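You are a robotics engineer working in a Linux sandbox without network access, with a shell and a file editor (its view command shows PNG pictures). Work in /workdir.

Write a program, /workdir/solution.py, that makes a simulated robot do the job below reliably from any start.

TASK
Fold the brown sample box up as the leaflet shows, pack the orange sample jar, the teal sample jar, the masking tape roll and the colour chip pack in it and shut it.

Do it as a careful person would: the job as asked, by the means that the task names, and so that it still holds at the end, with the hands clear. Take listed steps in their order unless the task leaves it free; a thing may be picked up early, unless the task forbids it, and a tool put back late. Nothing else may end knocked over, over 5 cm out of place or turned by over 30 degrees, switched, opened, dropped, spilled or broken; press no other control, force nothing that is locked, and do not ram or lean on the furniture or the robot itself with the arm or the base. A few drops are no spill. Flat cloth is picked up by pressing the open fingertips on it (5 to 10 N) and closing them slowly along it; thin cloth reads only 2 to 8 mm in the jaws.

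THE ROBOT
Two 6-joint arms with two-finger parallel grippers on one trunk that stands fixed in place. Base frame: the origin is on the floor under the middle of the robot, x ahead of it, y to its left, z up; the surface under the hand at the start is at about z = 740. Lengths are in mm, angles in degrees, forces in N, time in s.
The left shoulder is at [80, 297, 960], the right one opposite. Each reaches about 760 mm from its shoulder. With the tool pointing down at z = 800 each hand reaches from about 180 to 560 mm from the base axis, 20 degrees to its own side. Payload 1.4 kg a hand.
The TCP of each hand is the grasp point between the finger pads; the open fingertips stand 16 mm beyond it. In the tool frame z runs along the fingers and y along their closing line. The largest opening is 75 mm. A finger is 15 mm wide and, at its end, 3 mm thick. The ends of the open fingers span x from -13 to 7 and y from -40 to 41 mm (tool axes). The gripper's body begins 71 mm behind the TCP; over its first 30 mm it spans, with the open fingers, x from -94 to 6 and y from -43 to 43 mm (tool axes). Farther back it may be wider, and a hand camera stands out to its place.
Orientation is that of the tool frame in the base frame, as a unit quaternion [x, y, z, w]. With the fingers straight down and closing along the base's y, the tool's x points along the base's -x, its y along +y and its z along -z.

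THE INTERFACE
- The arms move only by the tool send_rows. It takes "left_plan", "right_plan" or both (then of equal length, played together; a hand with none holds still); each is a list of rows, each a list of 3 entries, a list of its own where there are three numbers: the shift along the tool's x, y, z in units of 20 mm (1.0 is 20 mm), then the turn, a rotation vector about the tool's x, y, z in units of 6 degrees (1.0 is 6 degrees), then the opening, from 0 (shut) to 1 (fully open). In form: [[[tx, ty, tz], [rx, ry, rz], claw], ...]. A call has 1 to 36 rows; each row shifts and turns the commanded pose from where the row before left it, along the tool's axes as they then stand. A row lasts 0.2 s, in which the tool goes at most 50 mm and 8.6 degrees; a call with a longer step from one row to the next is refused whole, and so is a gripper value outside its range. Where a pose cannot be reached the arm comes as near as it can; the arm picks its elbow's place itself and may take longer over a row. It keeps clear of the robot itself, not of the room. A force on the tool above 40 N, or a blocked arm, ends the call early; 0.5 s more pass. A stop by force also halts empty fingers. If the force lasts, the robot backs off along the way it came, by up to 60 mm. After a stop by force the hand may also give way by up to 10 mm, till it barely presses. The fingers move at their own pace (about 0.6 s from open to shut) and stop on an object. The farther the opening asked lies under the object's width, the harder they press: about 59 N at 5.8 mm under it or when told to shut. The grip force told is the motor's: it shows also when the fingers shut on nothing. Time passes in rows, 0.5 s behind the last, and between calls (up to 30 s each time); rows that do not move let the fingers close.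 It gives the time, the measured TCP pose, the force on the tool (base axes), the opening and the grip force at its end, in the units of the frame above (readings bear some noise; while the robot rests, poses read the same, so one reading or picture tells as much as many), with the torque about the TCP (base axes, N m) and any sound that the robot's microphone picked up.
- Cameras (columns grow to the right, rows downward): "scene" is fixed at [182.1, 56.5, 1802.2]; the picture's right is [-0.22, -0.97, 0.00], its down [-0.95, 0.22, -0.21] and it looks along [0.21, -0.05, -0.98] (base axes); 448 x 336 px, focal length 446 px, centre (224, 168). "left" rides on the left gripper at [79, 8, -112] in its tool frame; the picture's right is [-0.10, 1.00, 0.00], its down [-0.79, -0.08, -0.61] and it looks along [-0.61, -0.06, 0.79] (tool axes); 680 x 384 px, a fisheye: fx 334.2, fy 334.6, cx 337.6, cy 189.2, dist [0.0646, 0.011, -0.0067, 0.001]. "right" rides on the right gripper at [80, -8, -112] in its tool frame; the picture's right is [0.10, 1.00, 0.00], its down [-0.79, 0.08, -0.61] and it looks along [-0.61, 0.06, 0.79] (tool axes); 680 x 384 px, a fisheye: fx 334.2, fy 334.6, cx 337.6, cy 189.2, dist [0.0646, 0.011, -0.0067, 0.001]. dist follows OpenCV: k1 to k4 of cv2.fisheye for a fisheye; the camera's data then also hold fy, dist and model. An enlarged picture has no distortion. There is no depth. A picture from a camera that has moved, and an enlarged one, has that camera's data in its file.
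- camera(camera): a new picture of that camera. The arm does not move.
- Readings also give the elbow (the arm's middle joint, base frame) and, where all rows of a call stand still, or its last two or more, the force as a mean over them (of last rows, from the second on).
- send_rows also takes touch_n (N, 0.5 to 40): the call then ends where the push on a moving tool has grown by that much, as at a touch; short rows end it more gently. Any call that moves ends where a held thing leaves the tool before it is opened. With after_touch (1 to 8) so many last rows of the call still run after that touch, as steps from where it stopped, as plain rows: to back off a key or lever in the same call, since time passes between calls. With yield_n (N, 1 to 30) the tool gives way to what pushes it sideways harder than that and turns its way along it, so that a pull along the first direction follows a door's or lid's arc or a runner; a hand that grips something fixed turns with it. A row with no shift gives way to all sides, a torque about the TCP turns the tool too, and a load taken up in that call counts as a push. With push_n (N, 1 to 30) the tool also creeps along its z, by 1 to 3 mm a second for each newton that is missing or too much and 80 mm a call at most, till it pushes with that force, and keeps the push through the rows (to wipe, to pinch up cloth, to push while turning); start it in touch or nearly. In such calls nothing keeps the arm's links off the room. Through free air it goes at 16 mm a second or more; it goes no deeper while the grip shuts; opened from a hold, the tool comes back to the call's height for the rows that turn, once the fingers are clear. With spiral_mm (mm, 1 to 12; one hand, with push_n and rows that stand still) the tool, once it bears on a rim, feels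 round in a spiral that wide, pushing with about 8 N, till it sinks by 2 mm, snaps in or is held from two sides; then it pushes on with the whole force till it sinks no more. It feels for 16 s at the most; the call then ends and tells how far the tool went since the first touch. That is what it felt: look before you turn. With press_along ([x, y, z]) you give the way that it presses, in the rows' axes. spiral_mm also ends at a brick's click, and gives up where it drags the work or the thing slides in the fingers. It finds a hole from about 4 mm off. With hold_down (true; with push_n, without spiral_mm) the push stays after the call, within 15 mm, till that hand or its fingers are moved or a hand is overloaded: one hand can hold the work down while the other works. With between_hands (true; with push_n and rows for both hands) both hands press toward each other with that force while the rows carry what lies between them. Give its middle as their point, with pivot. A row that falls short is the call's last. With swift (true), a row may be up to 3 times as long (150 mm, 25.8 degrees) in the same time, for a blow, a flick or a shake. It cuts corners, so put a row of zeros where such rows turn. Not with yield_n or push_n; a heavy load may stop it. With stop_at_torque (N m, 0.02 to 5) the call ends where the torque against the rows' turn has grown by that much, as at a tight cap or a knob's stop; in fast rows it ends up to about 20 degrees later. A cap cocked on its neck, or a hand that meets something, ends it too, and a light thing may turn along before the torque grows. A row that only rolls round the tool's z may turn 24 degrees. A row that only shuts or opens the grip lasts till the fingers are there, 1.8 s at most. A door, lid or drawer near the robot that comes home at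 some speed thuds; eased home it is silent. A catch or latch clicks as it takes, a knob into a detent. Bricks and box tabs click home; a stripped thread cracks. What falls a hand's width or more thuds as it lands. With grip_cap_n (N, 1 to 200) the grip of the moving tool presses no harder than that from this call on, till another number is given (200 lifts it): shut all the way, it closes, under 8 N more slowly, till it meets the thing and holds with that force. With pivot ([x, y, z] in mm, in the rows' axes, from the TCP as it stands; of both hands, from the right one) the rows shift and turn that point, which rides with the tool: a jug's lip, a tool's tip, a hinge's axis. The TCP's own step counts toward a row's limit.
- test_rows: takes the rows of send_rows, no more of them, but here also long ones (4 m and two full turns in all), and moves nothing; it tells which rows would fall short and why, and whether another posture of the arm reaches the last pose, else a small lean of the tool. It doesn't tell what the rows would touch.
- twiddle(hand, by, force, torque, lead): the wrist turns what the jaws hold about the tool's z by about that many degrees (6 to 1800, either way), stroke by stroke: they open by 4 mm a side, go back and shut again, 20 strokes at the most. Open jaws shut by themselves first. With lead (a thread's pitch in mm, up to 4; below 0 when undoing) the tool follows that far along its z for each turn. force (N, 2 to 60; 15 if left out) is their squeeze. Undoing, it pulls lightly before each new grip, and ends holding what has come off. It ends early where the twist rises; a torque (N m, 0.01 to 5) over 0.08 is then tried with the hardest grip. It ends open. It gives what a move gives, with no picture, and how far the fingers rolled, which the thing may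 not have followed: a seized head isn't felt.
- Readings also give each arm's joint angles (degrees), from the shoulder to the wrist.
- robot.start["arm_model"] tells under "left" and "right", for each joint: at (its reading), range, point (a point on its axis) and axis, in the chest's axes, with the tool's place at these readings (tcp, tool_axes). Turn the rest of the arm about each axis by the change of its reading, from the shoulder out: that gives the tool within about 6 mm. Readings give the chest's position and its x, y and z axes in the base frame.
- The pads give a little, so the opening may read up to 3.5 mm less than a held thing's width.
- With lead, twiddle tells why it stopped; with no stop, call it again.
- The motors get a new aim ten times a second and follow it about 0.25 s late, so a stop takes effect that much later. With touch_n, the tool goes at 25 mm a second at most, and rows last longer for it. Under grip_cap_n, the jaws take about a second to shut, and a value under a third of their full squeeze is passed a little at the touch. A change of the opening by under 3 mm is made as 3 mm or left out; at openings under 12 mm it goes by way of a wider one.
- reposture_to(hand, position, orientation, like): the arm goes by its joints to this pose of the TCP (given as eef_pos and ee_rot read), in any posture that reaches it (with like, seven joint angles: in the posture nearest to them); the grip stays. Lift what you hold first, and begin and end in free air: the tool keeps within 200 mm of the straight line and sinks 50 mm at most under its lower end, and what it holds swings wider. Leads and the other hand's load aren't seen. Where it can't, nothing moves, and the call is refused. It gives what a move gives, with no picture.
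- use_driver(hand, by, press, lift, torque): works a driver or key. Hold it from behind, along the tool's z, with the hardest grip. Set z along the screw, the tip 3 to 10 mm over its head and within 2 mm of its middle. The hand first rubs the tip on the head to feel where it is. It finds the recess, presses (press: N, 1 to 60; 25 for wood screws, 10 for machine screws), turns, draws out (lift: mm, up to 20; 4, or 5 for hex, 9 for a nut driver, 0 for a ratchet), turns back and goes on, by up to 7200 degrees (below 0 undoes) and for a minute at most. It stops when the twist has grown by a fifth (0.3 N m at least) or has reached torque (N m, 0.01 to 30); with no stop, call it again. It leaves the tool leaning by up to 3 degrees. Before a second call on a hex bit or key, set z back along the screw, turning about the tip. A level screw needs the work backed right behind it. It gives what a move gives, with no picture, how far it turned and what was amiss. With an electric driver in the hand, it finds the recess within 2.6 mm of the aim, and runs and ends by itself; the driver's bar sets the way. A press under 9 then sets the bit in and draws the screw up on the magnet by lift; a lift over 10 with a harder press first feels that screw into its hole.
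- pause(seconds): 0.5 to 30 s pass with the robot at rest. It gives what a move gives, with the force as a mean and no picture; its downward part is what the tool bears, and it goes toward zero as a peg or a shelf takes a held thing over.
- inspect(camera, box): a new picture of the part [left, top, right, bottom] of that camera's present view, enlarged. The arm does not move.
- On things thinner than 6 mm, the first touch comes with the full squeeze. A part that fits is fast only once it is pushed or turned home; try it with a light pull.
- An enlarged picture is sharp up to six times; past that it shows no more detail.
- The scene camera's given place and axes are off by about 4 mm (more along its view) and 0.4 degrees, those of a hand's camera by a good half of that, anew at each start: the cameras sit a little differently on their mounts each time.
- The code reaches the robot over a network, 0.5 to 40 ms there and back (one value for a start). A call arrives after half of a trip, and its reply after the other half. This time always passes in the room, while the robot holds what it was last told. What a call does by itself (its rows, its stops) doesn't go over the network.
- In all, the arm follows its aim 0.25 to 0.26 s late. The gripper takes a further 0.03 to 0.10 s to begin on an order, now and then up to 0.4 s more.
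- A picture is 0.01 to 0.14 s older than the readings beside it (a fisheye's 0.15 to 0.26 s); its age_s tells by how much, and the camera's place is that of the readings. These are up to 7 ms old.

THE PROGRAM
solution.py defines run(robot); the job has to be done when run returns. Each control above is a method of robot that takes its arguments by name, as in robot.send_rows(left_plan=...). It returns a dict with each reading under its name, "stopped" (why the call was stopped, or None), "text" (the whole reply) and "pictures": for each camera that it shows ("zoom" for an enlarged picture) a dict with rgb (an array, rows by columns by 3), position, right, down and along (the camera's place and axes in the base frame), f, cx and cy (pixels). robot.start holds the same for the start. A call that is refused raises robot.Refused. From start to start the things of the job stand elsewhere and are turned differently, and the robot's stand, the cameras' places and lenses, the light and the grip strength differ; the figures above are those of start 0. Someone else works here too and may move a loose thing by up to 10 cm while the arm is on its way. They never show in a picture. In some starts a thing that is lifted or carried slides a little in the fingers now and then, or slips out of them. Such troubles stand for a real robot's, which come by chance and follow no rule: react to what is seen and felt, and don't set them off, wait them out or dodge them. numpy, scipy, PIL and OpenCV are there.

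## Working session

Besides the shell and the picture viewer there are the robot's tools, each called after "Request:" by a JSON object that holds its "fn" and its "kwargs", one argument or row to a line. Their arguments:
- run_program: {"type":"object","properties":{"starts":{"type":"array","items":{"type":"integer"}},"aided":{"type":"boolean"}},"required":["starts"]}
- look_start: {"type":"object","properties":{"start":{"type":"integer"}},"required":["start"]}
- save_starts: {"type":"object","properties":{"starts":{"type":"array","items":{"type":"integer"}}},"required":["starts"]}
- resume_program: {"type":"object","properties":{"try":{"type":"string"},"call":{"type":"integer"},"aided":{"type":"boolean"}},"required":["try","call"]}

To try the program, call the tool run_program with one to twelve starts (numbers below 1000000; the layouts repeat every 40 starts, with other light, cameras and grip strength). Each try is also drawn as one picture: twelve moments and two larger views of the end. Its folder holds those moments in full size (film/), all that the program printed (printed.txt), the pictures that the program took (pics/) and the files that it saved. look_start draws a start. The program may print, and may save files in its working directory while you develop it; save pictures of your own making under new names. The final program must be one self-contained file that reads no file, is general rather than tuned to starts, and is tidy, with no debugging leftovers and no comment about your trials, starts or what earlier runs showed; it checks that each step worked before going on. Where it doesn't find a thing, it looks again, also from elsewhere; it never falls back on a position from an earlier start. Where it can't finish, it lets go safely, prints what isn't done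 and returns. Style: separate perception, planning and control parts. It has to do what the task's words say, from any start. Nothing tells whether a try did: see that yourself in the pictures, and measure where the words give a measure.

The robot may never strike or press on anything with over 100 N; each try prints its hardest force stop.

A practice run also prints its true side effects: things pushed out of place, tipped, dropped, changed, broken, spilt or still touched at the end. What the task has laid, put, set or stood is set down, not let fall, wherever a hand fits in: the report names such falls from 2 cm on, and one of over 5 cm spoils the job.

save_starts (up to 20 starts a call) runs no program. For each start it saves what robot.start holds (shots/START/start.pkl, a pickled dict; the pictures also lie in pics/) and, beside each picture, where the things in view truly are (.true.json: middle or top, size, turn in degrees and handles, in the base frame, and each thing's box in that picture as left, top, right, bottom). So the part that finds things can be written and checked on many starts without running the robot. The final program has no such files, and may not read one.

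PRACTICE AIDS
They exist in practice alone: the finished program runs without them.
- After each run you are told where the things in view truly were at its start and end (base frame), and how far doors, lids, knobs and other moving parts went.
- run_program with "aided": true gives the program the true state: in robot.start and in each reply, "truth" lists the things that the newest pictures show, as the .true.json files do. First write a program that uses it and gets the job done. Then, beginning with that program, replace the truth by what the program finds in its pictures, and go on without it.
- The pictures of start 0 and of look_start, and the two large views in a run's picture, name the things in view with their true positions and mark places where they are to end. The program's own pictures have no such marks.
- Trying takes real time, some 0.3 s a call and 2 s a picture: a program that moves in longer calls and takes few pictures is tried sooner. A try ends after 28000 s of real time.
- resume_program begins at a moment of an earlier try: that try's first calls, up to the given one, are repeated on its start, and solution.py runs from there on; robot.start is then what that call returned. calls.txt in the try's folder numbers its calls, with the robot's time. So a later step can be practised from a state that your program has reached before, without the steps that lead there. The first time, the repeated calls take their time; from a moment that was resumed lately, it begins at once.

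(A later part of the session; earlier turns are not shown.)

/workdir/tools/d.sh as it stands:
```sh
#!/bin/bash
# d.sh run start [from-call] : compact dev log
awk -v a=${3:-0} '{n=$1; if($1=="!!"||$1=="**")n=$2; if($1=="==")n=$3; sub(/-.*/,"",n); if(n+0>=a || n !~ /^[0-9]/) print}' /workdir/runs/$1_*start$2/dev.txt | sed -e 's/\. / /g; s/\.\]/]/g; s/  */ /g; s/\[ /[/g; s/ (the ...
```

Request:
{"fn": "run_program", "kwargs": {
  "starts": [80,117,97,50,66,70,44,46,48,49],
  "aided": true
}}

```text
start 80: the program ran to its end; ended at 2066 s after 1016 calls; force stops 3, the hardest at 40 N; side effects: none; picture: runs/089_start80/film.png
truly, at the start (base frame, mm): brown sample box middle [478.0, -85.0, 741.0], turned -155.0 degrees; orange sample jar middle [434.0, 301.0, 759.0], turned -90.0 degrees; brown sample box inside top [479.0, -86.0, 743.0], turned -155.0 degrees; teal sample jar middle [434.0, 225.0, 759.0], turned -90.0 degrees; masking tape roll middle [524.0, 299.0, 753.0], turned -180.0 degrees; colour chip pack middle [524.0, 223.0, 753.0], turned -90.0 degrees; brown sample box right back ear middle [418.0, -236.0, 741.0], turned to -0.0 degrees (shut 90.0, open 0.0); brown sample box right lid wing middle [474.0, -334.0, 742.0], turned to 0.0 degrees (shut 90.0, open 0.0); brown sample box right side middle [371.0, -134.0, 741.0], turned to -0.0 degrees (shut 90.0, open 0.0); brown sample box back wall middle [526.0, -188.0, 741.0], turned to -0.0 degrees (shut 90.0, open 0.0); brown sample box lid middle [571.0, -286.0, 741.0], turned to 0.0 degrees (shut 90.0, open 0.0); brown sample box lid flap middle [614.0, -380.0, 741.0], turned to -0.0 degrees (shut 90.0, open 0.0); folded teal t-shirt middle [414.0, 478.0, 792.0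], turned -90.0 degrees; sanding block middle [357.0, -575.0, 758.0], turned -90.0 degrees; folded teal t-shirt middle [427.0, 477.0, 771.0], turned -89.0 degrees; picking tray middle [482.0, 263.0, 747.0], turned -90.0 degrees
truly, at the end (base frame, mm): brown sample box middle [373.0, -85.0, 741.0], turned -178.0 degrees; orange sample jar middle [385.0, -131.0, 758.0], turned -168.0 degrees; brown sample box inside top [373.0, -86.0, 743.0], turned -178.0 degrees; teal sample jar middle [325.0, -133.0, 758.0], turned 133.0 degrees; masking tape roll middle [410.0, -59.0, 752.0], turned -36.0 degrees; colour chip pack middle [335.0, -60.0, 752.0], turned -127.0 degrees; folded teal t-shirt middle [415.0, 478.0, 792.0], turned -88.0 degrees; mini roller sleeve middle [267.0, -621.0, 770.0], turned -180.0 degrees; folded teal t-shirt middle [428.0, 479.0, 771.0], turned -87.0 degrees; stencil brush middle [267.0, -679.0, 781.0], turned -180.0 degrees; sanding block middle [357.0, -575.0, 758.0], turned -90.0 degrees; folded teal t-shirt middle [420.0, 482.0, 750.0], turned -90.0 degrees; pink tape roll middle [267.0, -746.0, 749.0], turned -180.0 degrees; picking tray middle [482.0, 263.0, 747.0], turned -90.0 degrees; green tape roll middle [267.0, -829.0, 749.0], turned -180.0 degrees; wooden caddy middle [478.0, -775.0, 775.0], turned -90.0 degrees
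truly, parts that move: brown sample box right back ear turns from 90 (shut) to 0 (open) degrees: -0 at the start, -27.9 to 144.7 on the way, 89.5 at the end; brown sample box right lid wing turns from 90 (shut) to 0 (open) degrees: 0 at the start, 0 to 155.2 on the way, 91.6 at the end; brown sample box right side turns from 90 (shut) to 0 (open) degrees: -0 at the start, -0 to 148.2 on the way, 89.7 at the end; brown sample box back wall turns from 90 (shut) to 0 (open) degrees: -0 at the start, -0.6 to 90.5 on the way, 87.7 at the end; brown sample box lid turns from 90 (shut) to 0 (open) degrees: 0 at the start, -0.6 to 94.6 on the way, 94.6 at the end; brown sample box lid flap turns from 90 (shut) to 0 (open) degrees: -0 at the start, -0 to 105.3 on the way, 85.2 at the end; brown sample box left back ear turns from 90 (shut) to 0 (open) degrees: -0 at the start, -21.6 to 144.9 on the way, 89.5 at the end; brown sample box left side turns from 90 (shut) to 0 (open) degrees: -0 at the start, -0 to 145.4 on the way, 89.9 at the end

start 117: the program ran to its end; ended at 2733 s after 1270 calls; force stops 1, the hardest at 40 N; side effects: none; picture: runs/089_start117/film.png
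truly, at the start (base frame, mm): brown sample box middle [344.0, -171.0, 741.0], turned -146.0 degrees; orange sample jar middle [354.0, 176.0, 759.0], turned -86.0 degrees; brown sample box inside top [345.0, -173.0, 743.0], turned -146.0 degrees; teal sample jar middle [359.0, 101.0, 759.0], turned -86.0 degrees; masking tape roll middle [444.0, 181.0, 753.0], turned -176.0 degrees; colour chip pack middle [449.0, 105.0, 753.0], turned -86.0 degrees; brown sample box front wall middle [281.0, -77.0, 741.0], turned to -0.0 degrees (shut 90.0, open 0.0); brown sample box right side middle [246.0, -237.0, 741.0], turned to -0.0 degrees (shut 90.0, open 0.0); brown sample box wall top middle [264.0, -52.0, 741.0], turned to 0.0 degrees (shut 90.0, open 0.0); picking tray middle [404.0, 142.0, 747.0], turned -86.0 degrees; brown sample box right front ear middle [183.0, -143.0, 741.0], turned to -0.0 degrees (shut 90.0, open 0.0); brown sample box inner wall middle [248.0, -28.0, 741.0], turned to 0.0 degrees (shut 90.0, open 0.0); brown sample box left side middle [442.0, -105.0, 742.0], turned to 0.0 degrees (shut 90.0, open 0.0); brown sample box back wall middle [407.0, -265.0, 741.0], turned to 0.0 degrees (shut 90.0, open 0.0); brown sample box left front ear middle [379.0, -12.0, 742.0], turned to -0.0 degrees (shut 90.0, open 0.0); brown sample box right back ear middle [308.0, -330.0, 741.0], turned to 0.0 degrees (shut 90.0, open 0.0)
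truly, at the end (base frame, mm): brown sample box middle [414.0, -168.0, 741.0], turned 179.0 degrees; orange sample jar middle [430.0, -209.0, 758.0], turned -87.0 degrees; brown sample box inside top [414.0, -170.0, 743.0], turned 179.0 degrees; teal sample jar middle [366.0, -208.0, 758.0], turned -48.0 degrees; masking tape roll middle [451.0, -140.0, 752.0], turned 43.0 degrees; colour chip pack middle [377.0, -142.0, 752.0], turned -130.0 degrees; folded teal t-shirt middle [364.0, 378.0, 792.0], turned -90.0 degrees; folded teal t-shirt middle [377.0, 377.0, 771.0], turned -89.0 degrees; folded teal t-shirt middle [368.0, 380.0, 750.0], turned -91.0 degrees; sanding block middle [307.0, -675.0, 758.0], turned -90.0 degrees; mini roller sleeve middle [217.0, -721.0, 770.0], turned 180.0 degrees; stencil brush middle [217.0, -779.0, 781.0], turned 180.0 degrees; brown sample box right back ear middle [351.0, -251.0, 768.0], turned to 89.5 degrees (shut 90.0, open 0.0); brown sample box back wall middle [413.0, -256.0, 768.0], turned to 88.0 degrees (shut 90.0, open 0.0); pink tape roll middle [217.0, -846.0, 749.0], turned 180.0 degrees; brown sample box right lid wing middle [327.0, -169.0, 782.0], turned to 89.6 degrees (shut 90.0, open 0.0)
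truly, parts that move: brown sample box front wall turns from 90 (shut) to 0 (open) degrees: -0 at the start, -0.2 to 90.6 on the way, 89.5 at the end; brown sample box right side turns from 90 (shut) to 0 (open) degrees: -0 at the start, -0 to 148.5 on the way, 89.6 at the end; brown sample box wall top turns from 90 (shut) to 0 (open) degrees: 0 at the start, -0.4 to 93.6 on the way, 91.1 at the end; brown sample box right front ear turns from 90 (shut) to 0 (open) degrees: -0 at the start, -28.7 to 145.3 on the way, 89.6 at the end; brown sample box inner wall turns from 90 (shut) to 0 (open) degrees: 0 at the start, 0 to 108.9 on the way, 88.1 at the end; brown sample box left side turns from 90 (shut) to 0 (open) degrees: 0 at the start, 0 to 149.5 on the way, 89.2 at the end; brown sample box back wall turns from 90 (shut) to 0 (open) degrees: 0 at the start, -1.1 to 90.5 on the way, 88 at the end; brown sample box left front ear turns from 90 (shut) to 0 (open) degrees: -0 at the start, -39.9 to 145.5 on the way, 89.6 at the end
FAILED in shut the lid would not stay shut

start 97: the program ran to its end; ended at 1808 s after 857 calls; force stops 0; side effects: none; picture: runs/089_start97/film.png
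truly, at the start (base frame, mm): brown sample box middle [404.0, -114.0, 741.0], turned -171.0 degrees; orange sample jar middle [305.0, 228.0, 759.0], turned -87.0 degrees; brown sample box inside top [404.0, -115.0, 743.0], turned -171.0 degrees; teal sample jar middle [309.0, 152.0, 759.0], turned -87.0 degrees; masking tape roll middle [395.0, 231.0, 753.0], turned -177.0 degrees; colour chip pack middle [399.0, 155.0, 753.0], turned -87.0 degrees; brown sample box right front ear middle [270.0, -21.0, 741.0], turned to -0.0 degrees (shut 90.0, open 0.0); picking tray middle [355.0, 193.0, 747.0], turned -87.0 degrees; brown sample box right side middle [287.0, -132.0, 741.0], turned to -0.0 degrees (shut 90.0, open 0.0); brown sample box front wall middle [386.0, -2.0, 741.0], turned to -0.0 degrees (shut 90.0, open 0.0); brown sample box wall top middle [382.0, 28.0, 741.0], turned to 0.0 degrees (shut 90.0, open 0.0); brown sample box inner wall middle [377.0, 57.0, 741.0], turned to 0.0 degrees (shut 90.0, open 0.0); brown sample box right back ear middle [305.0, -243.0, 741.0], turned to 0.0 degrees (shut 90.0, open 0.0); brown sample box back wall middle [422.0, -226.0, 741.0], turned to -0.0 degrees (shut 90.0, open 0.0); brown sample box left front ear middle [503.0, 16.0, 741.0], turned to -0.0 degrees (shut 90.0, open 0.0); folded teal t-shirt middle [364.0, 478.0, 792.0], turned -90.0 degrees
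truly, at the end (base frame, mm): brown sample box middle [381.0, -87.0, 741.0], turned -179.0 degrees; orange sample jar middle [400.0, -131.0, 758.0], turned 135.0 degrees; teal sample jar middle [344.0, -129.0, 758.0], turned -44.0 degrees; masking tape roll middle [429.0, -66.0, 752.0], turned 46.0 degrees; colour chip pack middle [344.0, -64.0, 752.0], turned -149.0 degrees; folded teal t-shirt middle [364.0, 478.0, 792.0], turned -90.0 degrees; folded teal t-shirt middle [377.0, 477.0, 771.0], turned -89.0 degrees; folded teal t-shirt middle [368.0, 480.0, 750.0], turned -91.0 degrees; mini roller sleeve middle [217.0, -621.0, 770.0], turned 180.0 degrees; sanding block middle [307.0, -575.0, 758.0], turned -90.0 degrees; stencil brush middle [217.0, -679.0, 781.0], turned 180.0 degrees; pink tape roll middle [217.0, -746.0, 749.0], turned 180.0 degrees; picking tray middle [355.0, 193.0, 747.0], turned -87.0 degrees; wooden caddy middle [428.0, -775.0, 775.0], turned -90.0 degrees; green tape roll middle [217.0, -829.0, 749.0], turned 180.0 degrees; brown sample box right back ear middle [321.0, -172.0, 768.0], turned to 89.5 degrees (shut 90.0, open 0.0)
truly, parts that move: brown sample box right front ear turns from 90 (shut) to 0 (open) degrees: -0 at the start, -28.4 to 144.1 on the way, 89.6 at the end; brown sample box right side turns from 90 (shut) to 0 (open) degrees: -0 at the start, -0 to 148.4 on the way, 89.7 at the end; brown sample box front wall turns from 90 (shut) to 0 (open) degrees: -0 at the start, -0.2 to 90.6 on the way, 89.5 at the end; brown sample box wall top turns from 90 (shut) to 0 (open) degrees: 0 at the start, -0.3 to 94.9 on the way, 90.8 at the end; brown sample box inner wall turns from 90 (shut) to 0 (open) degrees: 0 at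 the start, 0 to 109.9 on the way, 88.5 at the end; brown sample box right back ear turns from 90 (shut) to 0 (open) degrees: 0 at the start, -28.8 to 144.5 on the way, 89.5 at the end; brown sample box back wall turns from 90 (shut) to 0 (open) degrees: -0 at the start, -1.5 to 90.5 on the way, 87.7 at the end; brown sample box left front ear turns from 90 (shut) to 0 (open) degrees: -0 at the start, -27.8 to 145.3 on the way, 89.6 at the end

start 50: the program ran to its end; ended at 3331 s after 1463 calls; force stops 2, the hardest at 40 N; side effects: none; picture: runs/089_start50/film.png
truly, at the start (base frame, mm): brown sample box middle [484.0, -261.0, 741.0], turned -161.0 degrees; orange sample jar middle [491.0, 92.0, 759.0], turned -96.0 degrees; brown sample box inside top [484.0, -263.0, 743.0], turned -161.0 degrees; teal sample jar middle [483.0, 17.0, 759.0], turned -96.0 degrees; masking tape roll middle [581.0, 81.0, 753.0], turned 174.0 degrees; colour chip pack middle [573.0, 5.0, 753.0], turned -96.0 degrees; brown sample box right front ear middle [335.0, -195.0, 741.0], turned to -0.0 degrees (shut 90.0, open 0.0); brown sample box right side middle [372.0, -301.0, 741.0], turned to -0.0 degrees (shut 90.0, open 0.0); brown sample box front wall middle [446.0, -155.0, 741.0], turned to -0.0 degrees (shut 90.0, open 0.0); brown sample box wall top middle [436.0, -126.0, 741.0], turned to 0.0 degrees (shut 90.0, open 0.0); brown sample box inner wall middle [427.0, -99.0, 741.0], turned to 0.0 degrees (shut 90.0, open 0.0); brown sample box right back ear middle [410.0, -407.0, 741.0], turned to 0.0 degrees (shut 90.0, open 0.0); folded teal t-shirt middle [514.0, 328.0, 792.0], turned -90.0 degrees; folded teal t-shirt middle [527.0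, 327.0, 771.0], turned -89.0 degrees; folded teal t-shirt middle [518.0, 330.0, 750.0], turned -91.0 degrees; brown sample box back wall middle [521.0, -368.0, 741.0], turned to -0.0 degrees (shut 90.0, open 0.0)
truly, at the end (base frame, mm): brown sample box middle [409.0, -156.0, 741.0], turned 170.0 degrees; orange sample jar middle [405.0, -203.0, 758.0], turned -125.0 degrees; brown sample box inside top [408.0, -158.0, 743.0], turned 170.0 degrees; teal sample jar middle [353.0, -193.0, 758.0], turned 146.0 degrees; masking tape roll middle [456.0, -138.0, 752.0], turned 162.0 degrees; colour chip pack middle [589.0, 16.0, 762.0], turned -41.0 degrees; brown sample box lid flap middle [368.0, -391.0, 911.0], turned to 60.0 degrees (shut 90.0, open 0.0); brown sample box right lid wing middle [293.0, -313.0, 849.0], turned to 89.6 degrees (shut 90.0, open 0.0); brown sample box lid middle [377.0, -340.0, 832.0], turned to 5.9 degrees (shut 90.0, open 0.0); brown sample box left lid wing middle [465.0, -342.0, 849.0], turned to 89.2 degrees (shut 90.0, open 0.0); folded teal t-shirt middle [514.0, 328.0, 792.0], turned -90.0 degrees; folded teal t-shirt middle [527.0, 327.0, 771.0], turned -89.0 degrees; folded teal t-shirt middle [518.0, 330.0, 750.0], turned -91.0 degrees; mini roller sleeve middle [367.0, -771.0, 770.0], turned 180.0 degrees; sanding block middle [457.0, -725.0, 758.0], turned -90.0 degrees; brown sample box back wall middle [391.0, -262.0, 758.0], turned to 38.7 degrees (shut 90.0, open 0.0)
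truly, parts that move: brown sample box right front ear turns from 90 (shut) to 0 (open) degrees: -0 at the start, -12.4 to 146.3 on the way, 89.6 at the end; brown sample box right side turns from 90 (shut) to 0 (open) degrees: -0 at the start, -0 to 140.7 on the way, 89.5 at the end; brown sample box front wall turns from 90 (shut) to 0 (open) degrees: -0 at the start, -0.2 to 91.1 on the way, 89.5 at the end; brown sample box wall top turns from 90 (shut) to 0 (open) degrees: 0 at the start, -0.2 to 89.6 on the way, 85.5 at the end; brown sample box inner wall turns from 90 (shut) to 0 (open) degrees: 0 at the start, 0 to 128.1 on the way, 93.7 at the end; brown sample box right back ear turns from 90 (shut) to 0 (open) degrees: 0 at the start, -12.3 to 144.3 on the way, 85.8 at the end; brown sample box back wall turns from 90 (shut) to 0 (open) degrees: -0 at the start, -0.3 to 39.3 on the way, 38.7 at the end; brown sample box left side turns from 90 (shut) to 0 (open) degrees: 0 at the start, 0 to 147.6 on the way, 89.1 at the end
FAILED in pack the colour chip pack could not be put in the box

start 66: the program ran to its end; ended at 191 s after 97 calls; force stops 0; side effects: none; picture: runs/089_start66/film.png
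truly, at the start (base frame, mm): brown sample box middle [404.0, -240.0, 741.0], turned 172.0 degrees; orange sample jar middle [439.0, 96.0, 759.0], turned -90.0 degrees; brown sample box inside top [403.0, -242.0, 743.0], turned 172.0 degrees; teal sample jar middle [438.0, 20.0, 759.0], turned -90.0 degrees; masking tape roll middle [529.0, 93.0, 753.0], turned 180.0 degrees; colour chip pack middle [528.0, 17.0, 753.0], turned -90.0 degrees; brown sample box right side middle [287.0, -224.0, 741.0], turned to 0.0 degrees (shut 90.0, open 0.0); brown sample box right front ear middle [302.0, -113.0, 741.0], turned to -0.0 degrees (shut 90.0, open 0.0); folded teal t-shirt middle [464.0, 328.0, 792.0], turned -90.0 degrees; brown sample box front wall middle [419.0, -128.0, 741.0], turned to -0.0 degrees (shut 90.0, open 0.0); brown sample box right back ear middle [272.0, -336.0, 741.0], turned to 0.0 degrees (shut 90.0, open 0.0); brown sample box wall top middle [423.0, -99.0, 741.0], turned to -0.0 degrees (shut 90.0, open 0.0); folded teal t-shirt middle [477.0, 327.0, 771.0], turned -89.0 degrees; brown sample box inner wall middle [427.0, -69.0, 741.0], turned to -0.0 degrees (shut 90.0, open 0.0); folded teal t-shirt middle [468.0, 330.0, 750.0], turned -91.0 degrees; brown sample box back wall middle [388.0, -353.0, 741.0], turned to -0.0 degrees (shut 90.0, open 0.0)
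truly, at the end (base frame, mm): brown sample box middle [404.0, -240.0, 741.0], turned 172.0 degrees; orange sample jar middle [439.0, 96.0, 759.0], turned -90.0 degrees; brown sample box inside top [403.0, -242.0, 743.0], turned 172.0 degrees; teal sample jar middle [438.0, 20.0, 759.0], turned -90.0 degrees; masking tape roll middle [529.0, 93.0, 753.0], turned 180.0 degrees; colour chip pack middle [528.0, 17.0, 753.0], turned -90.0 degrees; brown sample box right lid wing middle [267.0, -448.0, 741.0], turned to 0.0 degrees (shut 90.0, open 0.0); brown sample box lid flap middle [360.0, -562.0, 741.0], turned to 0.0 degrees (shut 90.0, open 0.0); brown sample box lid middle [374.0, -460.0, 741.0], turned to 0.0 degrees (shut 90.0, open 0.0); brown sample box right back ear middle [272.0, -336.0, 741.0], turned to 0.0 degrees (shut 90.0, open 0.0); folded teal t-shirt middle [464.0, 328.0, 792.0], turned -90.0 degrees; brown sample box back wall middle [388.0, -353.0, 741.0], turned to -0.0 degrees (shut 90.0, open 0.0); folded teal t-shirt middle [477.0, 327.0, 771.0], turned -89.0 degrees; brown sample box left lid wing middle [480.0, -478.0, 741.0], turned to 0.0 degrees (shut 90.0, open 0.0); folded teal t-shirt middle [468.0, 330.0, 750.0], turned -91.0 degrees; mini roller sleeve middle [317.0, -771.0, 770.0], turned 180.0 degrees
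truly, parts that move: brown sample box right side turns from 90 (shut) to 0 (open) degrees: 0 at the start, 0 to 0 on the way, 0 at the end; brown sample box right front ear turns from 90 (shut) to 0 (open) degrees: -0 at the start, -0 to -0 on the way, -0 at the end; brown sample box front wall turns from 90 (shut) to 0 (open) degrees: -0 at the start, -0 to -0 on the way, -0 at the end; brown sample box right back ear turns from 90 (shut) to 0 (open) degrees: 0 at the start, 0 to 0 on the way, 0 at the end; brown sample box wall top turns from 90 (shut) to 0 (open) degrees: -0 at the start, -0 to -0 on the way, -0 at the end; brown sample box inner wall turns from 90 (shut) to 0 (open) degrees: -0 at the start, -0 to -0 on the way, -0 at the end; brown sample box back wall turns from 90 (shut) to 0 (open) degrees: -0 at the start, -0 to -0 on the way, -0 at the end; brown sample box right lid wing turns from 90 (shut) to 0 (open) degrees: 0 at the start, 0 to 0 on the way, 0 at the end
FAILED in survey the box could not be made out

start 70: the program ran to its end; ended at 1674 s after 823 calls; force stops 0; side effects: none; picture: runs/089_start70/film.png
truly, at the start (base frame, mm): brown sample box middle [528.0, -240.0, 741.0], turned 157.0 degrees; orange sample jar middle [539.0, 129.0, 759.0], turned -119.0 degrees; brown sample box inside top [527.0, -241.0, 743.0], turned 157.0 degrees; teal sample jar middle [502.0, 63.0, 759.0], turned -119.0 degrees; masking tape roll middle [617.0, 85.0, 753.0], turned 151.0 degrees; colour chip pack middle [581.0, 18.0, 753.0], turned -119.0 degrees; folded teal t-shirt middle [514.0, 328.0, 792.0], turned -90.0 degrees; brown sample box right side middle [419.0, -193.0, 741.0], turned to 0.0 degrees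 (shut 90.0, open 0.0); folded teal t-shirt middle [527.0, 327.0, 771.0], turned -89.0 degrees; brown sample box right front ear middle [464.0, -90.0, 741.0], turned to -0.0 degrees (shut 90.0, open 0.0); folded teal t-shirt middle [518.0, 330.0, 750.0], turned -91.0 degrees; brown sample box right back ear middle [375.0, -297.0, 741.0], turned to 0.0 degrees (shut 90.0, open 0.0); brown sample box right lid wing middle [340.0, -404.0, 741.0], turned to 0.0 degrees (shut 90.0, open 0.0); brown sample box front wall middle [573.0, -136.0, 741.0], turned to -0.0 degrees (shut 90.0, open 0.0); brown sample box back wall middle [483.0, -344.0, 741.0], turned to -0.0 degrees (shut 90.0, open 0.0); brown sample box wall top middle [584.0, -108.0, 741.0], turned to -0.0 degrees (shut 90.0, open 0.0)
truly, at the end (base frame, mm): brown sample box middle [430.0, -180.0, 741.0], turned 163.0 degrees; orange sample jar middle [431.0, -225.0, 758.0], turned -136.0 degrees; brown sample box inside top [430.0, -181.0, 743.0], turned 163.0 degrees; teal sample jar middle [372.0, -212.0, 758.0], turned -155.0 degrees; masking tape roll middle [470.0, -162.0, 752.0], turned 155.0 degrees; colour chip pack middle [399.0, -149.0, 752.0], turned 152.0 degrees; folded teal t-shirt middle [514.0, 328.0, 792.0], turned -90.0 degrees; mini roller sleeve middle [367.0, -771.0, 770.0], turned 180.0 degrees; folded teal t-shirt middle [527.0, 327.0, 771.0], turned -89.0 degrees; folded teal t-shirt middle [518.0, 330.0, 750.0], turned -91.0 degrees; sanding block middle [457.0, -725.0, 758.0], turned -90.0 degrees; brown sample box right back ear middle [347.0, -242.0, 768.0], turned to 89.5 degrees (shut 90.0, open 0.0); brown sample box back wall middle [405.0, -264.0, 768.0], turned to 87.7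 degrees (shut 90.0, open 0.0); stencil brush middle [367.0, -829.0, 781.0], turned 180.0 degrees; brown sample box lid middle [428.0, -187.0, 791.0], turned to 94.6 degrees (shut 90.0, open 0.0); brown sample box right lid wing middle [345.0, -159.0, 770.0], turned to 88.1 degrees (shut 90.0, open 0.0)
truly, parts that move: brown sample box right side turns from 90 (shut) to 0 (open) degrees: 0 at the start, 0 to 154 on the way, 90 at the end; brown sample box right front ear turns from 90 (shut) to 0 (open) degrees: -0 at the start, -55.5 to 146.2 on the way, 89.6 at the end; brown sample box right back ear turns from 90 (shut) to 0 (open) degrees: 0 at the start, -55.5 to 145.3 on the way, 89.5 at the end; brown sample box right lid wing turns from 90 (shut) to 0 (open) degrees: 0 at the start, 0 to 146.8 on the way, 88.1 at the end; brown sample box front wall turns from 90 (shut) to 0 (open) degrees: -0 at the start, -0.2 to 90.5 on the way, 89.5 at the end; brown sample box back wall turns from 90 (shut) to 0 (open) degrees: -0 at the start, -1 to 90.5 on the way, 87.7 at the end; brown sample box wall top turns from 90 (shut) to 0 (open) degrees: -0 at the start, -0.3 to 92.2 on the way, 87.3 at the end; brown sample box lid turns from 90 (shut) to 0 (open) degrees: 0 at the start, -1.1 to 94.6 on the way, 94.6 at the end

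start 44: the program ran to its end; ended at 1660 s after 815 calls; force stops 0; side effects: none; picture: runs/089_start44/film.png
truly, at the start (base frame, mm): brown sample box middle [468.0, -188.0, 741.0], turned 176.0 degrees; orange sample jar middle [374.0, 219.0, 759.0], turned -95.0 degrees; brown sample box inside top [468.0, -189.0, 743.0], turned 176.0 degrees; teal sample jar middle [368.0, 144.0, 759.0], turned -95.0 degrees; masking tape roll middle [464.0, 210.0, 753.0], turned 175.0 degrees; colour chip pack middle [457.0, 134.0, 753.0], turned -95.0 degrees; brown sample box right front ear middle [358.0, -68.0, 741.0], turned to -0.0 degrees (shut 90.0, open 0.0); picking tray middle [419.0, 177.0, 747.0], turned -95.0 degrees; brown sample box right side middle [350.0, -180.0, 741.0], turned to 0.0 degrees (shut 90.0, open 0.0); brown sample box front wall middle [476.0, -75.0, 741.0], turned to -0.0 degrees (shut 90.0, open 0.0); brown sample box wall top middle [478.0, -45.0, 741.0], turned to -0.0 degrees (shut 90.0, open 0.0); brown sample box inner wall middle [480.0, -15.0, 741.0], turned to -0.0 degrees (shut 90.0, open 0.0); brown sample box right back ear middle [343.0, -292.0, 741.0], turned to 0.0 degrees (shut 90.0, open 0.0); folded teal t-shirt middle [464.0, 428.0, 792.0], turned -90.0 degrees; folded teal t-shirt middle [477.0, 427.0, 771.0], turned -89.0 degrees; brown sample box back wall middle [461.0, -301.0, 741.0], turned to -0.0 degrees (shut 90.0, open 0.0)
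truly, at the end (base frame, mm): brown sample box middle [371.0, -92.0, 741.0], turned 172.0 degrees; orange sample jar middle [376.0, -136.0, 758.0], turned -103.0 degrees; brown sample box inside top [371.0, -94.0, 743.0], turned 172.0 degrees; teal sample jar middle [321.0, -128.0, 758.0], turned -64.0 degrees; masking tape roll middle [413.0, -71.0, 752.0], turned 26.0 degrees; colour chip pack middle [337.0, -62.0, 752.0], turned -158.0 degrees; folded teal t-shirt middle [464.0, 428.0, 792.0], turned -90.0 degrees; mini roller sleeve middle [317.0, -671.0, 770.0], turned -180.0 degrees; folded teal t-shirt middle [477.0, 427.0, 771.0], turned -89.0 degrees; folded teal t-shirt middle [468.0, 430.0, 750.0], turned -91.0 degrees; sanding block middle [407.0, -625.0, 758.0], turned -90.0 degrees; stencil brush middle [317.0, -729.0, 781.0], turned -180.0 degrees; pink tape roll middle [317.0, -796.0, 749.0], turned -180.0 degrees; picking tray middle [419.0, 177.0, 747.0], turned -95.0 degrees; brown sample box right back ear middle [297.0, -165.0, 768.0], turned to 89.5 degrees (shut 90.0, open 0.0); brown sample box back wall middle [358.0, -179.0, 768.0], turned to 87.7 degrees (shut 90.0, open 0.0)
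truly, parts that move: brown sample box right front ear turns from 90 (shut) to 0 (open) degrees: -0 at the start, -28 to 146.9 on the way, 89.6 at the end; brown sample box right side turns from 90 (shut) to 0 (open) degrees: 0 at the start, 0 to 148.1 on the way, 89.7 at the end; brown sample box front wall turns from 90 (shut) to 0 (open) degrees: -0 at the start, -0.3 to 90.8 on the way, 89.5 at the end; brown sample box wall top turns from 90 (shut) to 0 (open) degrees: -0 at the start, -0.4 to 93 on the way, 90.9 at the end; brown sample box inner wall turns from 90 (shut) to 0 (open) degrees: -0 at the start, -0 to 110.5 on the way, 88.4 at the end; brown sample box right back ear turns from 90 (shut) to 0 (open) degrees: 0 at the start, -28 to 146.5 on the way, 89.5 at the end; brown sample box back wall turns from 90 (shut) to 0 (open) degrees: -0 at the start, -1 to 90.5 on the way, 87.7 at the end; brown sample box right lid wing turns from 90 (shut) to 0 (open) degrees: 0 at the start, 0 to 154.1 on the way, 91.1 at the end

start 46: the program ran to its end; ended at 2522 s after 1306 calls; force stops 3, the hardest at 46 N; side effects: order tray was pushed out of place; picture: runs/089_start46/film.png
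truly, at the start (base frame, mm): brown sample box middle [419.0, -106.0, 741.0], turned -174.0 degrees; orange sample jar middle [320.0, 238.0, 759.0], turned -76.0 degrees; brown sample box inside top [420.0, -108.0, 743.0], turned -174.0 degrees; teal sample jar middle [339.0, 164.0, 759.0], turned -76.0 degrees; masking tape roll middle [408.0, 258.0, 753.0], turned -166.0 degrees; colour chip pack middle [427.0, 185.0, 753.0], turned -76.0 degrees; brown sample box right front ear middle [290.0, -7.0, 741.0], turned to -0.0 degrees (shut 90.0, open 0.0); brown sample box right side middle [302.0, -119.0, 741.0], turned to -0.0 degrees (shut 90.0, open 0.0); picking tray middle [376.0, 213.0, 747.0], turned -76.0 degrees; brown sample box front wall middle [407.0, 7.0, 741.0], turned to -0.0 degrees (shut 90.0, open 0.0); brown sample box inner wall middle [401.0, 66.0, 741.0], turned to 0.0 degrees (shut 90.0, open 0.0); brown sample box wall top middle [404.0, 36.0, 741.0], turned to 0.0 degrees (shut 90.0, open 0.0); brown sample box right back ear middle [314.0, -231.0, 741.0], turned to 0.0 degrees (shut 90.0, open 0.0); brown sample box back wall middle [432.0, -219.0, 741.0], turned to -0.0 degrees (shut 90.0, open 0.0); brown sample box left front ear middle [524.0, 19.0, 741.0], turned to -0.0 degrees (shut 90.0, open 0.0); folded teal t-shirt middle [414.0, 478.0, 792.0], turned -90.0 degrees
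truly, at the end (base frame, mm): brown sample box middle [396.0, -158.0, 741.0], turned -175.0 degrees; orange sample jar middle [412.0, -200.0, 758.0], turned 150.0 degrees; brown sample box inside top [396.0, -160.0, 743.0], turned -175.0 degrees; colour chip pack middle [357.0, -139.0, 752.0], turned -145.0 degrees; folded teal t-shirt middle [414.0, 478.0, 792.0], turned -90.0 degrees; mini roller sleeve middle [267.0, -621.0, 770.0], turned -180.0 degrees; folded teal t-shirt middle [427.0, 477.0, 771.0], turned -89.0 degrees; stencil brush middle [267.0, -679.0, 781.0], turned -180.0 degrees; folded teal t-shirt middle [418.0, 480.0, 750.0], turned -91.0 degrees; sanding block middle [357.0, -575.0, 758.0], turned -90.0 degrees; pink tape roll middle [267.0, -746.0, 749.0], turned -180.0 degrees; brown sample box right back ear middle [341.0, -247.0, 768.0], turned to 89.5 degrees (shut 90.0, open 0.0); green tape roll middle [267.0, -829.0, 749.0], turned -180.0 degrees; brown sample box back wall middle [404.0, -245.0, 768.0], turned to 87.7 degrees (shut 90.0, open 0.0); wooden caddy middle [478.0, -775.0, 775.0], turned -90.0 degrees; brown sample box right lid wing middle [309.0, -171.0, 771.0], turned to 89.0 degrees (shut 90.0, open 0.0)
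truly, parts that move: brown sample box right front ear turns from 90 (shut) to 0 (open) degrees: -0 at the start, -22.5 to 146.4 on the way, 89.6 at the end; brown sample box right side turns from 90 (shut) to 0 (open) degrees: -0 at the start, -0 to 144.3 on the way, 89.6 at the end; brown sample box front wall turns from 90 (shut) to 0 (open) degrees: -0 at the start, -0.2 to 91 on the way, 89.5 at the end; brown sample box inner wall turns from 90 (shut) to 0 (open) degrees: 0 at the start, 0 to 127.5 on the way, 94.7 at the end; brown sample box wall top turns from 90 (shut) to 0 (open) degrees: 0 at the start, -0.3 to 87.8 on the way, 84.5 at the end; brown sample box right back ear turns from 90 (shut) to 0 (open) degrees: 0 at the start, -22.5 to 146.1 on the way, 89.5 at the end; brown sample box back wall turns from 90 (shut) to 0 (open) degrees: -0 at the start, -1.5 to 90.5 on the way, 87.7 at the end; brown sample box left front ear turns from 90 (shut) to 0 (open) degrees: -0 at the start, -26.7 to 144.9 on the way, 89.6 at the end

start 48: the program ran to its end; ended at 1814 s after 873 calls; force stops 1, the hardest at 40 N; side effects: none; picture: runs/089_start48/film.png
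truly, at the start (base frame, mm): brown sample box middle [350.0, -208.0, 741.0], turned -154.0 degrees; orange sample jar middle [316.0, 169.0, 759.0], turned -79.0 degrees; brown sample box inside top [351.0, -209.0, 743.0], turned -154.0 degrees; teal sample jar middle [330.0, 94.0, 759.0], turned -79.0 degrees; masking tape roll middle [404.0, 184.0, 753.0], turned -169.0 degrees; colour chip pack middle [419.0, 109.0, 753.0], turned -79.0 degrees; brown sample box front wall middle [300.0, -106.0, 741.0], turned to -0.0 degrees (shut 90.0, open 0.0); brown sample box wall top middle [287.0, -79.0, 741.0], turned to 0.0 degrees (shut 90.0, open 0.0); picking tray middle [370.0, 141.0, 747.0], turned -79.0 degrees; brown sample box inner wall middle [275.0, -53.0, 741.0], turned to 0.0 degrees (shut 90.0, open 0.0); brown sample box right front ear middle [195.0, -158.0, 741.0], turned to -0.0 degrees (shut 90.0, open 0.0); brown sample box left front ear middle [407.0, -55.0, 741.0], turned to -0.0 degrees (shut 90.0, open 0.0); brown sample box right side middle [244.0, -260.0, 741.0], turned to 0.0 degrees (shut 90.0, open 0.0); brown sample box left side middle [456.0, -156.0, 741.0], turned to 0.0 degrees (shut 90.0, open 0.0); brown sample box back wall middle [399.0, -310.0, 741.0], turned to -0.0 degrees (shut 90.0, open 0.0); folded teal t-shirt middle [414.0, 378.0, 792.0], turned -90.0 degrees
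truly, at the end (base frame, mm): brown sample box middle [384.0, -141.0, 741.0], turned 173.0 degrees; orange sample jar middle [389.0, -184.0, 758.0], turned 132.0 degrees; brown sample box inside top [384.0, -143.0, 743.0], turned 173.0 degrees; masking tape roll middle [423.0, -121.0, 752.0], turned 45.0 degrees; colour chip pack middle [348.0, -114.0, 752.0], turned -157.0 degrees; folded teal t-shirt middle [414.0, 378.0, 792.0], turned -90.0 degrees; folded teal t-shirt middle [427.0, 377.0, 771.0], turned -89.0 degrees; folded teal t-shirt middle [418.0, 380.0, 750.0], turned -91.0 degrees; mini roller sleeve middle [267.0, -721.0, 770.0], turned 180.0 degrees; sanding block middle [357.0, -675.0, 758.0], turned -90.0 degrees; stencil brush middle [267.0, -779.0, 781.0], turned 180.0 degrees; brown sample box right back ear middle [312.0, -217.0, 768.0], turned to 89.5 degrees (shut 90.0, open 0.0); brown sample box back wall middle [374.0, -228.0, 768.0], turned to 87.7 degrees (shut 90.0, open 0.0); picking tray middle [370.0, 141.0, 747.0], turned -79.0 degrees; pink tape roll middle [267.0, -846.0, 749.0], turned 180.0 degrees; brown sample box left back ear middle [435.0, -232.0, 767.0], turned to 89.5 degrees (shut 90.0, open 0.0)
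truly, parts that move: brown sample box front wall turns from 90 (shut) to 0 (open) degrees: -0 at the start, -0.1 to 90.6 on the way, 89.5 at the end; brown sample box wall top turns from 90 (shut) to 0 (open) degrees: 0 at the start, -0.4 to 90.3 on the way, 85.1 at the end; brown sample box inner wall turns from 90 (shut) to 0 (open) degrees: 0 at the start, 0 to 124.8 on the way, 94.1 at the end; brown sample box right front ear turns from 90 (shut) to 0 (open) degrees: -0 at the start, -26.9 to 145.4 on the way, 89.6 at the end; brown sample box left front ear turns from 90 (shut) to 0 (open) degrees: -0 at the start, -29.2 to 145.5 on the way, 89.6 at the end; brown sample box right side turns from 90 (shut) to 0 (open) degrees: 0 at the start, 0 to 147.5 on the way, 89.7 at the end; brown sample box left side turns from 90 (shut) to 0 (open) degrees: 0 at the start, 0 to 148.5 on the way, 91.1 at the end; brown sample box back wall turns from 90 (shut) to 0 (open) degrees: -0 at the start, -0.8 to 90.5 on the way, 87.7 at the end

start 49: the program ran to its end; ended at 2321 s after 1158 calls; force stops 0; side effects: none; picture: runs/089_start49/film.png
truly, at the start (base frame, mm): brown sample box middle [432.0, -161.0, 741.0], turned -160.0 degrees; orange sample jar middle [460.0, 223.0, 759.0], turned -81.0 degrees; brown sample box inside top [433.0, -163.0, 743.0], turned -160.0 degrees; teal sample jar middle [472.0, 148.0, 759.0], turned -81.0 degrees; masking tape roll middle [549.0, 235.0, 753.0], turned -171.0 degrees; colour chip pack middle [561.0, 160.0, 753.0], turned -81.0 degrees; brown sample box right front ear middle [283.0, -96.0, 741.0], turned to -0.0 degrees (shut 90.0, open 0.0); brown sample box right side middle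 [321.0, -202.0, 741.0], turned to 0.0 degrees (shut 90.0, open 0.0); brown sample box front wall middle [393.0, -55.0, 741.0], turned to -0.0 degrees (shut 90.0, open 0.0); brown sample box wall top middle [383.0, -27.0, 741.0], turned to -0.0 degrees (shut 90.0, open 0.0); brown sample box inner wall middle [373.0, 1.0, 741.0], turned to -0.0 degrees (shut 90.0, open 0.0); brown sample box right back ear middle [360.0, -307.0, 741.0], turned to 0.0 degrees (shut 90.0, open 0.0); brown sample box back wall middle [471.0, -268.0, 741.0], turned to -0.0 degrees (shut 90.0, open 0.0); brown sample box left front ear middle [504.0, -15.0, 741.0], turned to -0.0 degrees (shut 90.0, open 0.0); folded teal t-shirt middle [514.0, 428.0, 792.0], turned -90.0 degrees; brown sample box left side middle [543.0, -121.0, 741.0], turned to 0.0 degrees (shut 90.0, open 0.0)
truly, at the end (base frame, mm): brown sample box middle [425.0, -109.0, 741.0], turned -176.0 degrees; orange sample jar middle [436.0, -150.0, 758.0], turned -77.0 degrees; brown sample box inside top [425.0, -111.0, 743.0], turned -176.0 degrees; teal sample jar middle [377.0, -153.0, 758.0], turned -38.0 degrees; masking tape roll middle [463.0, -80.0, 752.0], turned -10.0 degrees; colour chip pack middle [379.0, -90.0, 752.0], turned 135.0 degrees; mini roller sleeve middle [367.0, -671.0, 770.0], turned 180.0 degrees; stencil brush middle [367.0, -729.0, 781.0], turned 180.0 degrees; sanding block middle [457.0, -625.0, 758.0], turned -90.0 degrees; folded teal t-shirt middle [540.0, 435.0, 792.0], turned -78.0 degrees; folded teal t-shirt middle [549.0, 438.0, 771.0], turned -75.0 degrees; folded teal t-shirt middle [541.0, 443.0, 750.0], turned -77.0 degrees; pink tape roll middle [367.0, -796.0, 749.0],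 turned 180.0 degrees; brown sample box right back ear middle [369.0, -197.0, 768.0], turned to 89.5 degrees (shut 90.0, open 0.0); picking tray middle [513.0, 193.0, 747.0], turned -81.0 degrees; brown sample box back wall middle [431.0, -197.0, 768.0], turned to 87.7 degrees (shut 90.0, open 0.0)
truly, parts that move: brown sample box right front ear turns from 90 (shut) to 0 (open) degrees: -0 at the start, -27.8 to 145.3 on the way, 89.6 at the end; brown sample box right side turns from 90 (shut) to 0 (open) degrees: 0 at the start, 0 to 148.3 on the way, 89.8 at the end; brown sample box front wall turns from 90 (shut) to 0 (open) degrees: -0 at the start, -0.3 to 90.9 on the way, 89.6 at the end; brown sample box wall top turns from 90 (shut) to 0 (open) degrees: -0 at the start, -0.4 to 83.6 on the way, 79.8 at the end; brown sample box inner wall turns from 90 (shut) to 0 (open) degrees: -0 at the start, -0 to 121 on the way, 99.3 at the end; brown sample box right back ear turns from 90 (shut) to 0 (open) degrees: 0 at the start, -28.1 to 143.6 on the way, 89.5 at the end; brown sample box back wall turns from 90 (shut) to 0 (open) degrees: -0 at the start, -1.2 to 90.5 on the way, 87.7 at the end; brown sample box left front ear turns from 90 (shut) to 0 (open) degrees: -0 at the start, -27.4 to 144.3 on the way, 89.6 at the end
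```

```bash
cd /workdir; echo "--- 66"; W=130 tools/d.sh 089 66 | grep -v heldleft; echo "--- 117"; n=$(grep "next shut" runs/089_start117/dev.txt | awk '{print $3}' | head -1); W=120 tools/d.sh 089 117 $n | grep -v heldleft | grep -v "^table\|^cpu" | head -44
```

```text
--- 66
6 flatW 0.09 miss [-1.9 8.4 2.7] [0.9 -0.3 0.3] sd [0.7 1.6 3.4 0.6 1.4 0.4]
6 flat 0.08 miss [-1.9 8.5 2.6] [0.9 -0.4 0.3] sd [0.7 1.6 3.4 0.6 1.4 0.4]
9 flatW 0.13 miss [-1.8 7 0.9] [1.3 0.6 -0.1] sd [0.5 1.1 1.7 0.7 0.6 0.3]
9 flat 0.13 miss [-1.8 7 0.8] [1.3 0.5 -0.1] sd [0.5 1.1 1.6 0.7 0.6 0.3]
12 flatW 0.07 miss [2.9 1.1 3.8] [-0 0.3 0 ] sd [0.8 1.2 1.4 0.5 0.5 0.3]
12 flat 0.07 miss [2.9 1.1 3.8] [-0 0.3 0 ] sd [0.8 1.2 1.4 0.5 0.5 0.3]
15 flatW 0.12 miss [-2.2 1.1 -1.7] [-0.1 -0 -0.4] sd [0.7 1.7 1.2 0.7 0.6 0.2]
15 flat 0.12 miss [-2.2 1.1 -1.7] [-0.1 -0 -0.4] sd [0.7 1.7 1.2 0.7 0.6 0.2]
15 cal right 1 [0 0.2 -1 2.8 1.3 -0.7 -0.1 0.3 -0.2 0 -0 -0 ] err [-0.2 -7.1 -0.9]
21 flatW 0.08 miss [-5.1 1.7 -0.9] [0.2 -0 -1 ] sd [0.6 1.4 1.2 0.7 0.6 0.2]
21 flat 0.08 miss [-5.1 1.7 -0.9] [0.2 -0 -1 ] sd [0.6 1.4 1.2 0.7 0.6 0.2]
24 flatW 0.12 miss [-8.1 12.2 1.4] [0.7 -1 -0.8] sd [0.8 3.7 3.8 0.9 1.8 0.6]
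24 flat 0.13 miss [-8.1 12.1 1.5] [0.7 -1 -0.8] sd [0.8 3.9 3.8 0.9 1.8 0.6]
27 flatW 0.16 miss [-8 9.6 0 ] [1 0.3 -1.2] sd [0.5 1.2 1.3 0.6 0.5 0.3]
27 flat 0.16 miss [-8 9.6 0 ] [1 0.3 -1.2] sd [0.5 1.2 1.3 0.6 0.5 0.3]
30 flatW 0.04 miss [-3.7 0.6 3.7] [0.3 0.1 -0.8] sd [0.8 1.2 1.2 0.6 0.4 0.3]
30 flat 0.04 miss [-3.7 0.6 3.7] [0.3 0.1 -0.8] sd [0.8 1.2 1.2 0.6 0.4 0.3]
33 flatW 0.09 miss [-8.8 4.4 -1.8] [-0.3 -0.1 -1.3] sd [0.6 1.5 1.2 0.6 0.6 0.2]
33 flat 0.09 miss [-8.7 4.4 -1.8] [-0.3 -0.1 -1.3] sd [0.6 1.5 1.2 0.6 0.6 0.2]
33 cal right 1 [0 0.2 -1 2.8 1.3 -0.7 -0.1 0.3 -0.2 0 -0 -0 ] err [6 -10 0]
table edge 240.0 right -700.0 tray [501.9 63.1] [221.6 197.4] None
39 flatW 0.13 miss [-11.3 5.4 -1.8] [1.1 -0.2 -1.2] sd [0.6 0.9 1.4 0.7 0.6 0.3]
39 flat 0.13 miss [-11.3 5.4 -1.8] [1.1 -0.2 -1.2] sd [0.6 0.9 1.4 0.7 0.6 0.3]
42 flatW 0.21 miss [-10.8 -0.7 -2.5] [-0.8 0.4 -0.4] sd [1.5 0.6 1.3 0.4 0.5 0.3]
42 flat 0.21 miss [-10.8 -0.7 -2.5] [-0.8 0.4 -0.4] sd [1.5 0.6 1.3 0.4 0.5 0.3]
45 flatW 0.24 miss [-10.8 5.8 -2.5] [0.3 -0.7 -1.1] sd [1.2 1.4 2 0.6 1.3 0.4]
45 flat 0.24 miss [-10.8 5.8 -2.5] [0.3 -0.7 -1.1] sd [1.2 1.4 2 0.6 1.3 0.4]
48 flatW 0.08 miss [-14.9 8.8 -5.2] [1.5 0.7 -0.8] sd [1.4 1.2 1.6 1.1 1.2 0.4]
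48 flat 0.08 miss [-14.8 8.9 -5.2] [1.5 0.7 -0.8] sd [1.4 1.2 1.6 1.1 1.3 0.4]
51 flatW 0.06 miss [-13.7 154.4 8.2] [-4.7 -0.1 -0.6] sd [9.6 10.3 13.1 2.7 6.4 2 ]
51 flat 0.06 miss [-7.7 6.7 3 ] [1.4 0.3 -1 ] sd [1.7 2 1.8 1 1.4 0.6]
55 flatW 0.23 miss [-7.7 8.2 0.5] [1 0.5 -0.9] sd [0.4 0.8 2 0.7 1 0.2]
55 flat 0.23 miss [-7.7 8.2 0.5] [1 0.5 -0.9] sd [0.4 0.8 2 0.7 1 0.2]
58 flatW 0.21 miss [-4.3 1.1 0.6] [-0.6 -0.2 -1.3] sd [0.5 1.3 1.3 0.5 0.5 0.3]
58 flat 0.21 miss [-4.3 1.1 0.6] [-0.6 -0.2 -1.3] sd [0.5 1.3 1.3 0.5 0.5 0.3]
58 cal right 1 [0 0.2 -1 2.8 1.3 -0.7 -0.1 0.3 -0.2 0 -0 -0 ] err [6 -10 0]
77 cal left 6 [1.2 -0 0.1 -3.7 1.1 1.5 0.4 -3 -1.9 -0.3 0.1 0 ] err [7.7 -10.1 -0.7]
78 RAISED the blank could not be made out
81 see 0.10 WEAK [407 -245 -9] err [3 -5 -1] front 4/-0? inner -1/-0? back 3/-0? lid -3/0? flap 0/0? far 5/0? fw 0/0? ffe 3/-0? fb
84 see 0.12 WEAK [407 -242 -9] err [3 -2 -1] front 3/-0? inner -0/-0? back 3/-0? lid -4/0? flap -1/0? far 4/0? fw -0/0? ffe 2/-0? 
90 see 0.13 WEAK [404 -248 -9] err [-0 -8 -1] front 0/-0? inner -1/-0? back 1/-0? lid 1/0? flap -1/0? far 2/0? fw 2/0? ffe -0/-0? 
93 see 0.00 WEAK [379 -149 25] err [-25 91 33] front 0/-0? inner 0/-0? back 0/-0? lid 0/0? flap 0/0? far -0/0? fw 0/0? ffe 0/-0? f
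96 see 0.07 WEAK [398 -240 -9] err [-6 0 -1] front -0/-0? inner 3/-0? back -4/-0? lid -1/0? flap 0/0? far -5/0? fw -3/0? ffe 0/-0?
96 RAISED the box could not be made out
FAILED in survey the box could not be made out
cpu 12 real 181
--- 117
== CK 994 t 2050 next shut real 2958
994-1004 carry [400 -160 -10] room 27 cost 0 al 0.94/133 [0.2 3.1 0.5 -0.3] 
1007 see 0.91 [401 -161 -10] err [-3 -2 -0] near 88/90 far 91/90
1008-1017 backstop room 48 cost 0 al 0.81/201 [0.9 -7.9 -3.9 0.1] 
1020 al 0.54/119 [-2.7 -4.3 3.1 -1.3]
1017-1020 lower_lid room 13 cost 0 al 0.54/119 [-2.7 -4.3 3.1 -1.3] STOPPED
1028 see 0.90 [400 -159 -10] err [-4 2 0] back 39/38 lid -2/-1 flap 65/60
1031 see+ 0.97 [403 -156 -10] err [-1 5 0] back 36/38 lid 0/-1 flap 86/60?
1035 al 0.53/213 [1.1 -15.5 -4.6 -0.8]
1038 see 0.85 [402 -166 -10] err [-2 -5 -0] 
1032-1047 backstop room 48 cost 0 al 0.78/207 [-2.2 -5.2 -4 -0.1] 
1050 al 0.53/114 [-2.7 4 0.3 -0 ]
1047-1050 lower_lid room 11 cost 0 al 0.53/114 [-2.7 4 0.3 -0 ] STOPPED
1058 see 0.89 [399 -163 -10] err [-4 1 0] back 39/37 lid -2/-1 flap 65/60
1061 see+ 0.96 [402 -160 -10] err [-1 4 0] back 35/37 lid 1/-1 flap 86/60?
1062-1071 backstop room 47 cost 0 al 0.76/196 [-2.5 -13.6 -3.3 -0.6] 
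1074 al 0.53/117 [-1.4 -2.4 -0.8 -0.4]
1071-1074 lower_lid room 12 cost 0 al 0.53/117 [-1.4 -2.4 -0.8 -0.4] STOPPED
1082 see 0.87 [399 -164 -10] err [-4 2 0] back 38/37 lid -2/-1 flap 65/60
1085 see+ 0.96 [401 -162 -10] err [-2 4 0] back 36/37 lid 1/-1 flap 86/60?
1086-1095 backstop room 49 cost 0 al 0.56/215 [0.7 -16.1 -4.6 -0.9] 
1098 al 0.50/121 [-2.7 -3.3 -3.1 0.1]
1095-1098 lower_lid room 11 cost 0 al 0.50/121 [-2.7 -3.3 -3.1 0.1] STOPPED
1106 see 0.90 [399 -165 -10] err [-4 1 0] back 38/37 lid -2/-1 flap 65/60
1109 see+ 0.96 [401 -162 -10] err [-2 4 0] back 35/37 lid 1/-1 flap 86/60?
1110-1119 backstop room 47 cost 0 al 0.74/194 [-2.5 -13.1 -3.1 -0.5] 
1122 al 0.45/115 [-1.8 -2.6 -1 -0.2]
1119-1122 lower_lid room 11 cost 0 al 0.45/115 [-1.8 -2.6 -1 -0.2] STOPPED
1130 see 0.89 [399 -166 -10] err [-4 2 0] back 38/37 lid -2/-1 flap 65/60
1133 see+ 0.97 [401 -163 -10] err [-2 5 0] back 35/37 lid 1/-1 flap 86/60?
1133 RAISED the lid would not stay shut
1137 see 0.89 [397 -166 -10] err [-6 2 0] front 90/90 inner 180/179? back 38/37 lid -3/-1 flap 95/60? far 91/90 fw 105/1
1138-1147 backstop room 46 cost 0 al 0.70/199 [-1.1 -10.2 -2.9 -0.7] 
1150 al 0.53/116 [-1.9 -2.3 -0.5 0 ]
1147-1150 lower_lid room 10 cost 0 al 0.53/116 [-1.9 -2.3 -0.5 0 ] STOPPED
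1158 see 0.91 [398 -173 -9] err [-4 1 1] back 34/36 lid -1/-1 flap 63/60
1161 see+ 0.96 [400 -169 -10] err [-2 5 0] back 35/36 lid -0/-1 flap 86/60?
1162-1171 backstop room 46 cost 0 al 0.70/197 [-3.6 -13.2 -2.6 -0.6] 
1174 al 0.40/119 [-1.5 -13.1 3.6 -1.2]
1171-1174 lower_lid room 9 cost 0 al 0.40/119 [-1.5 -13.1 3.6 -1.2] STOPPED
1182 see 0.91 [397 -176 -9] err [-4 1 1] back 34/36 lid -1/-1 flap 65/60
1185 see+ 0.97 [399 -173 -9] err [-2 4 1] back 34/36 lid -0/-1 flap 86/60?
1186-1195 backstop room 46 cost 0 al 0.57/206 [-1.9 -12.2 -2.6 -0.6] 
1198 al 0.55/119 [-3.1 -2.5 -3.1 0.3]
```

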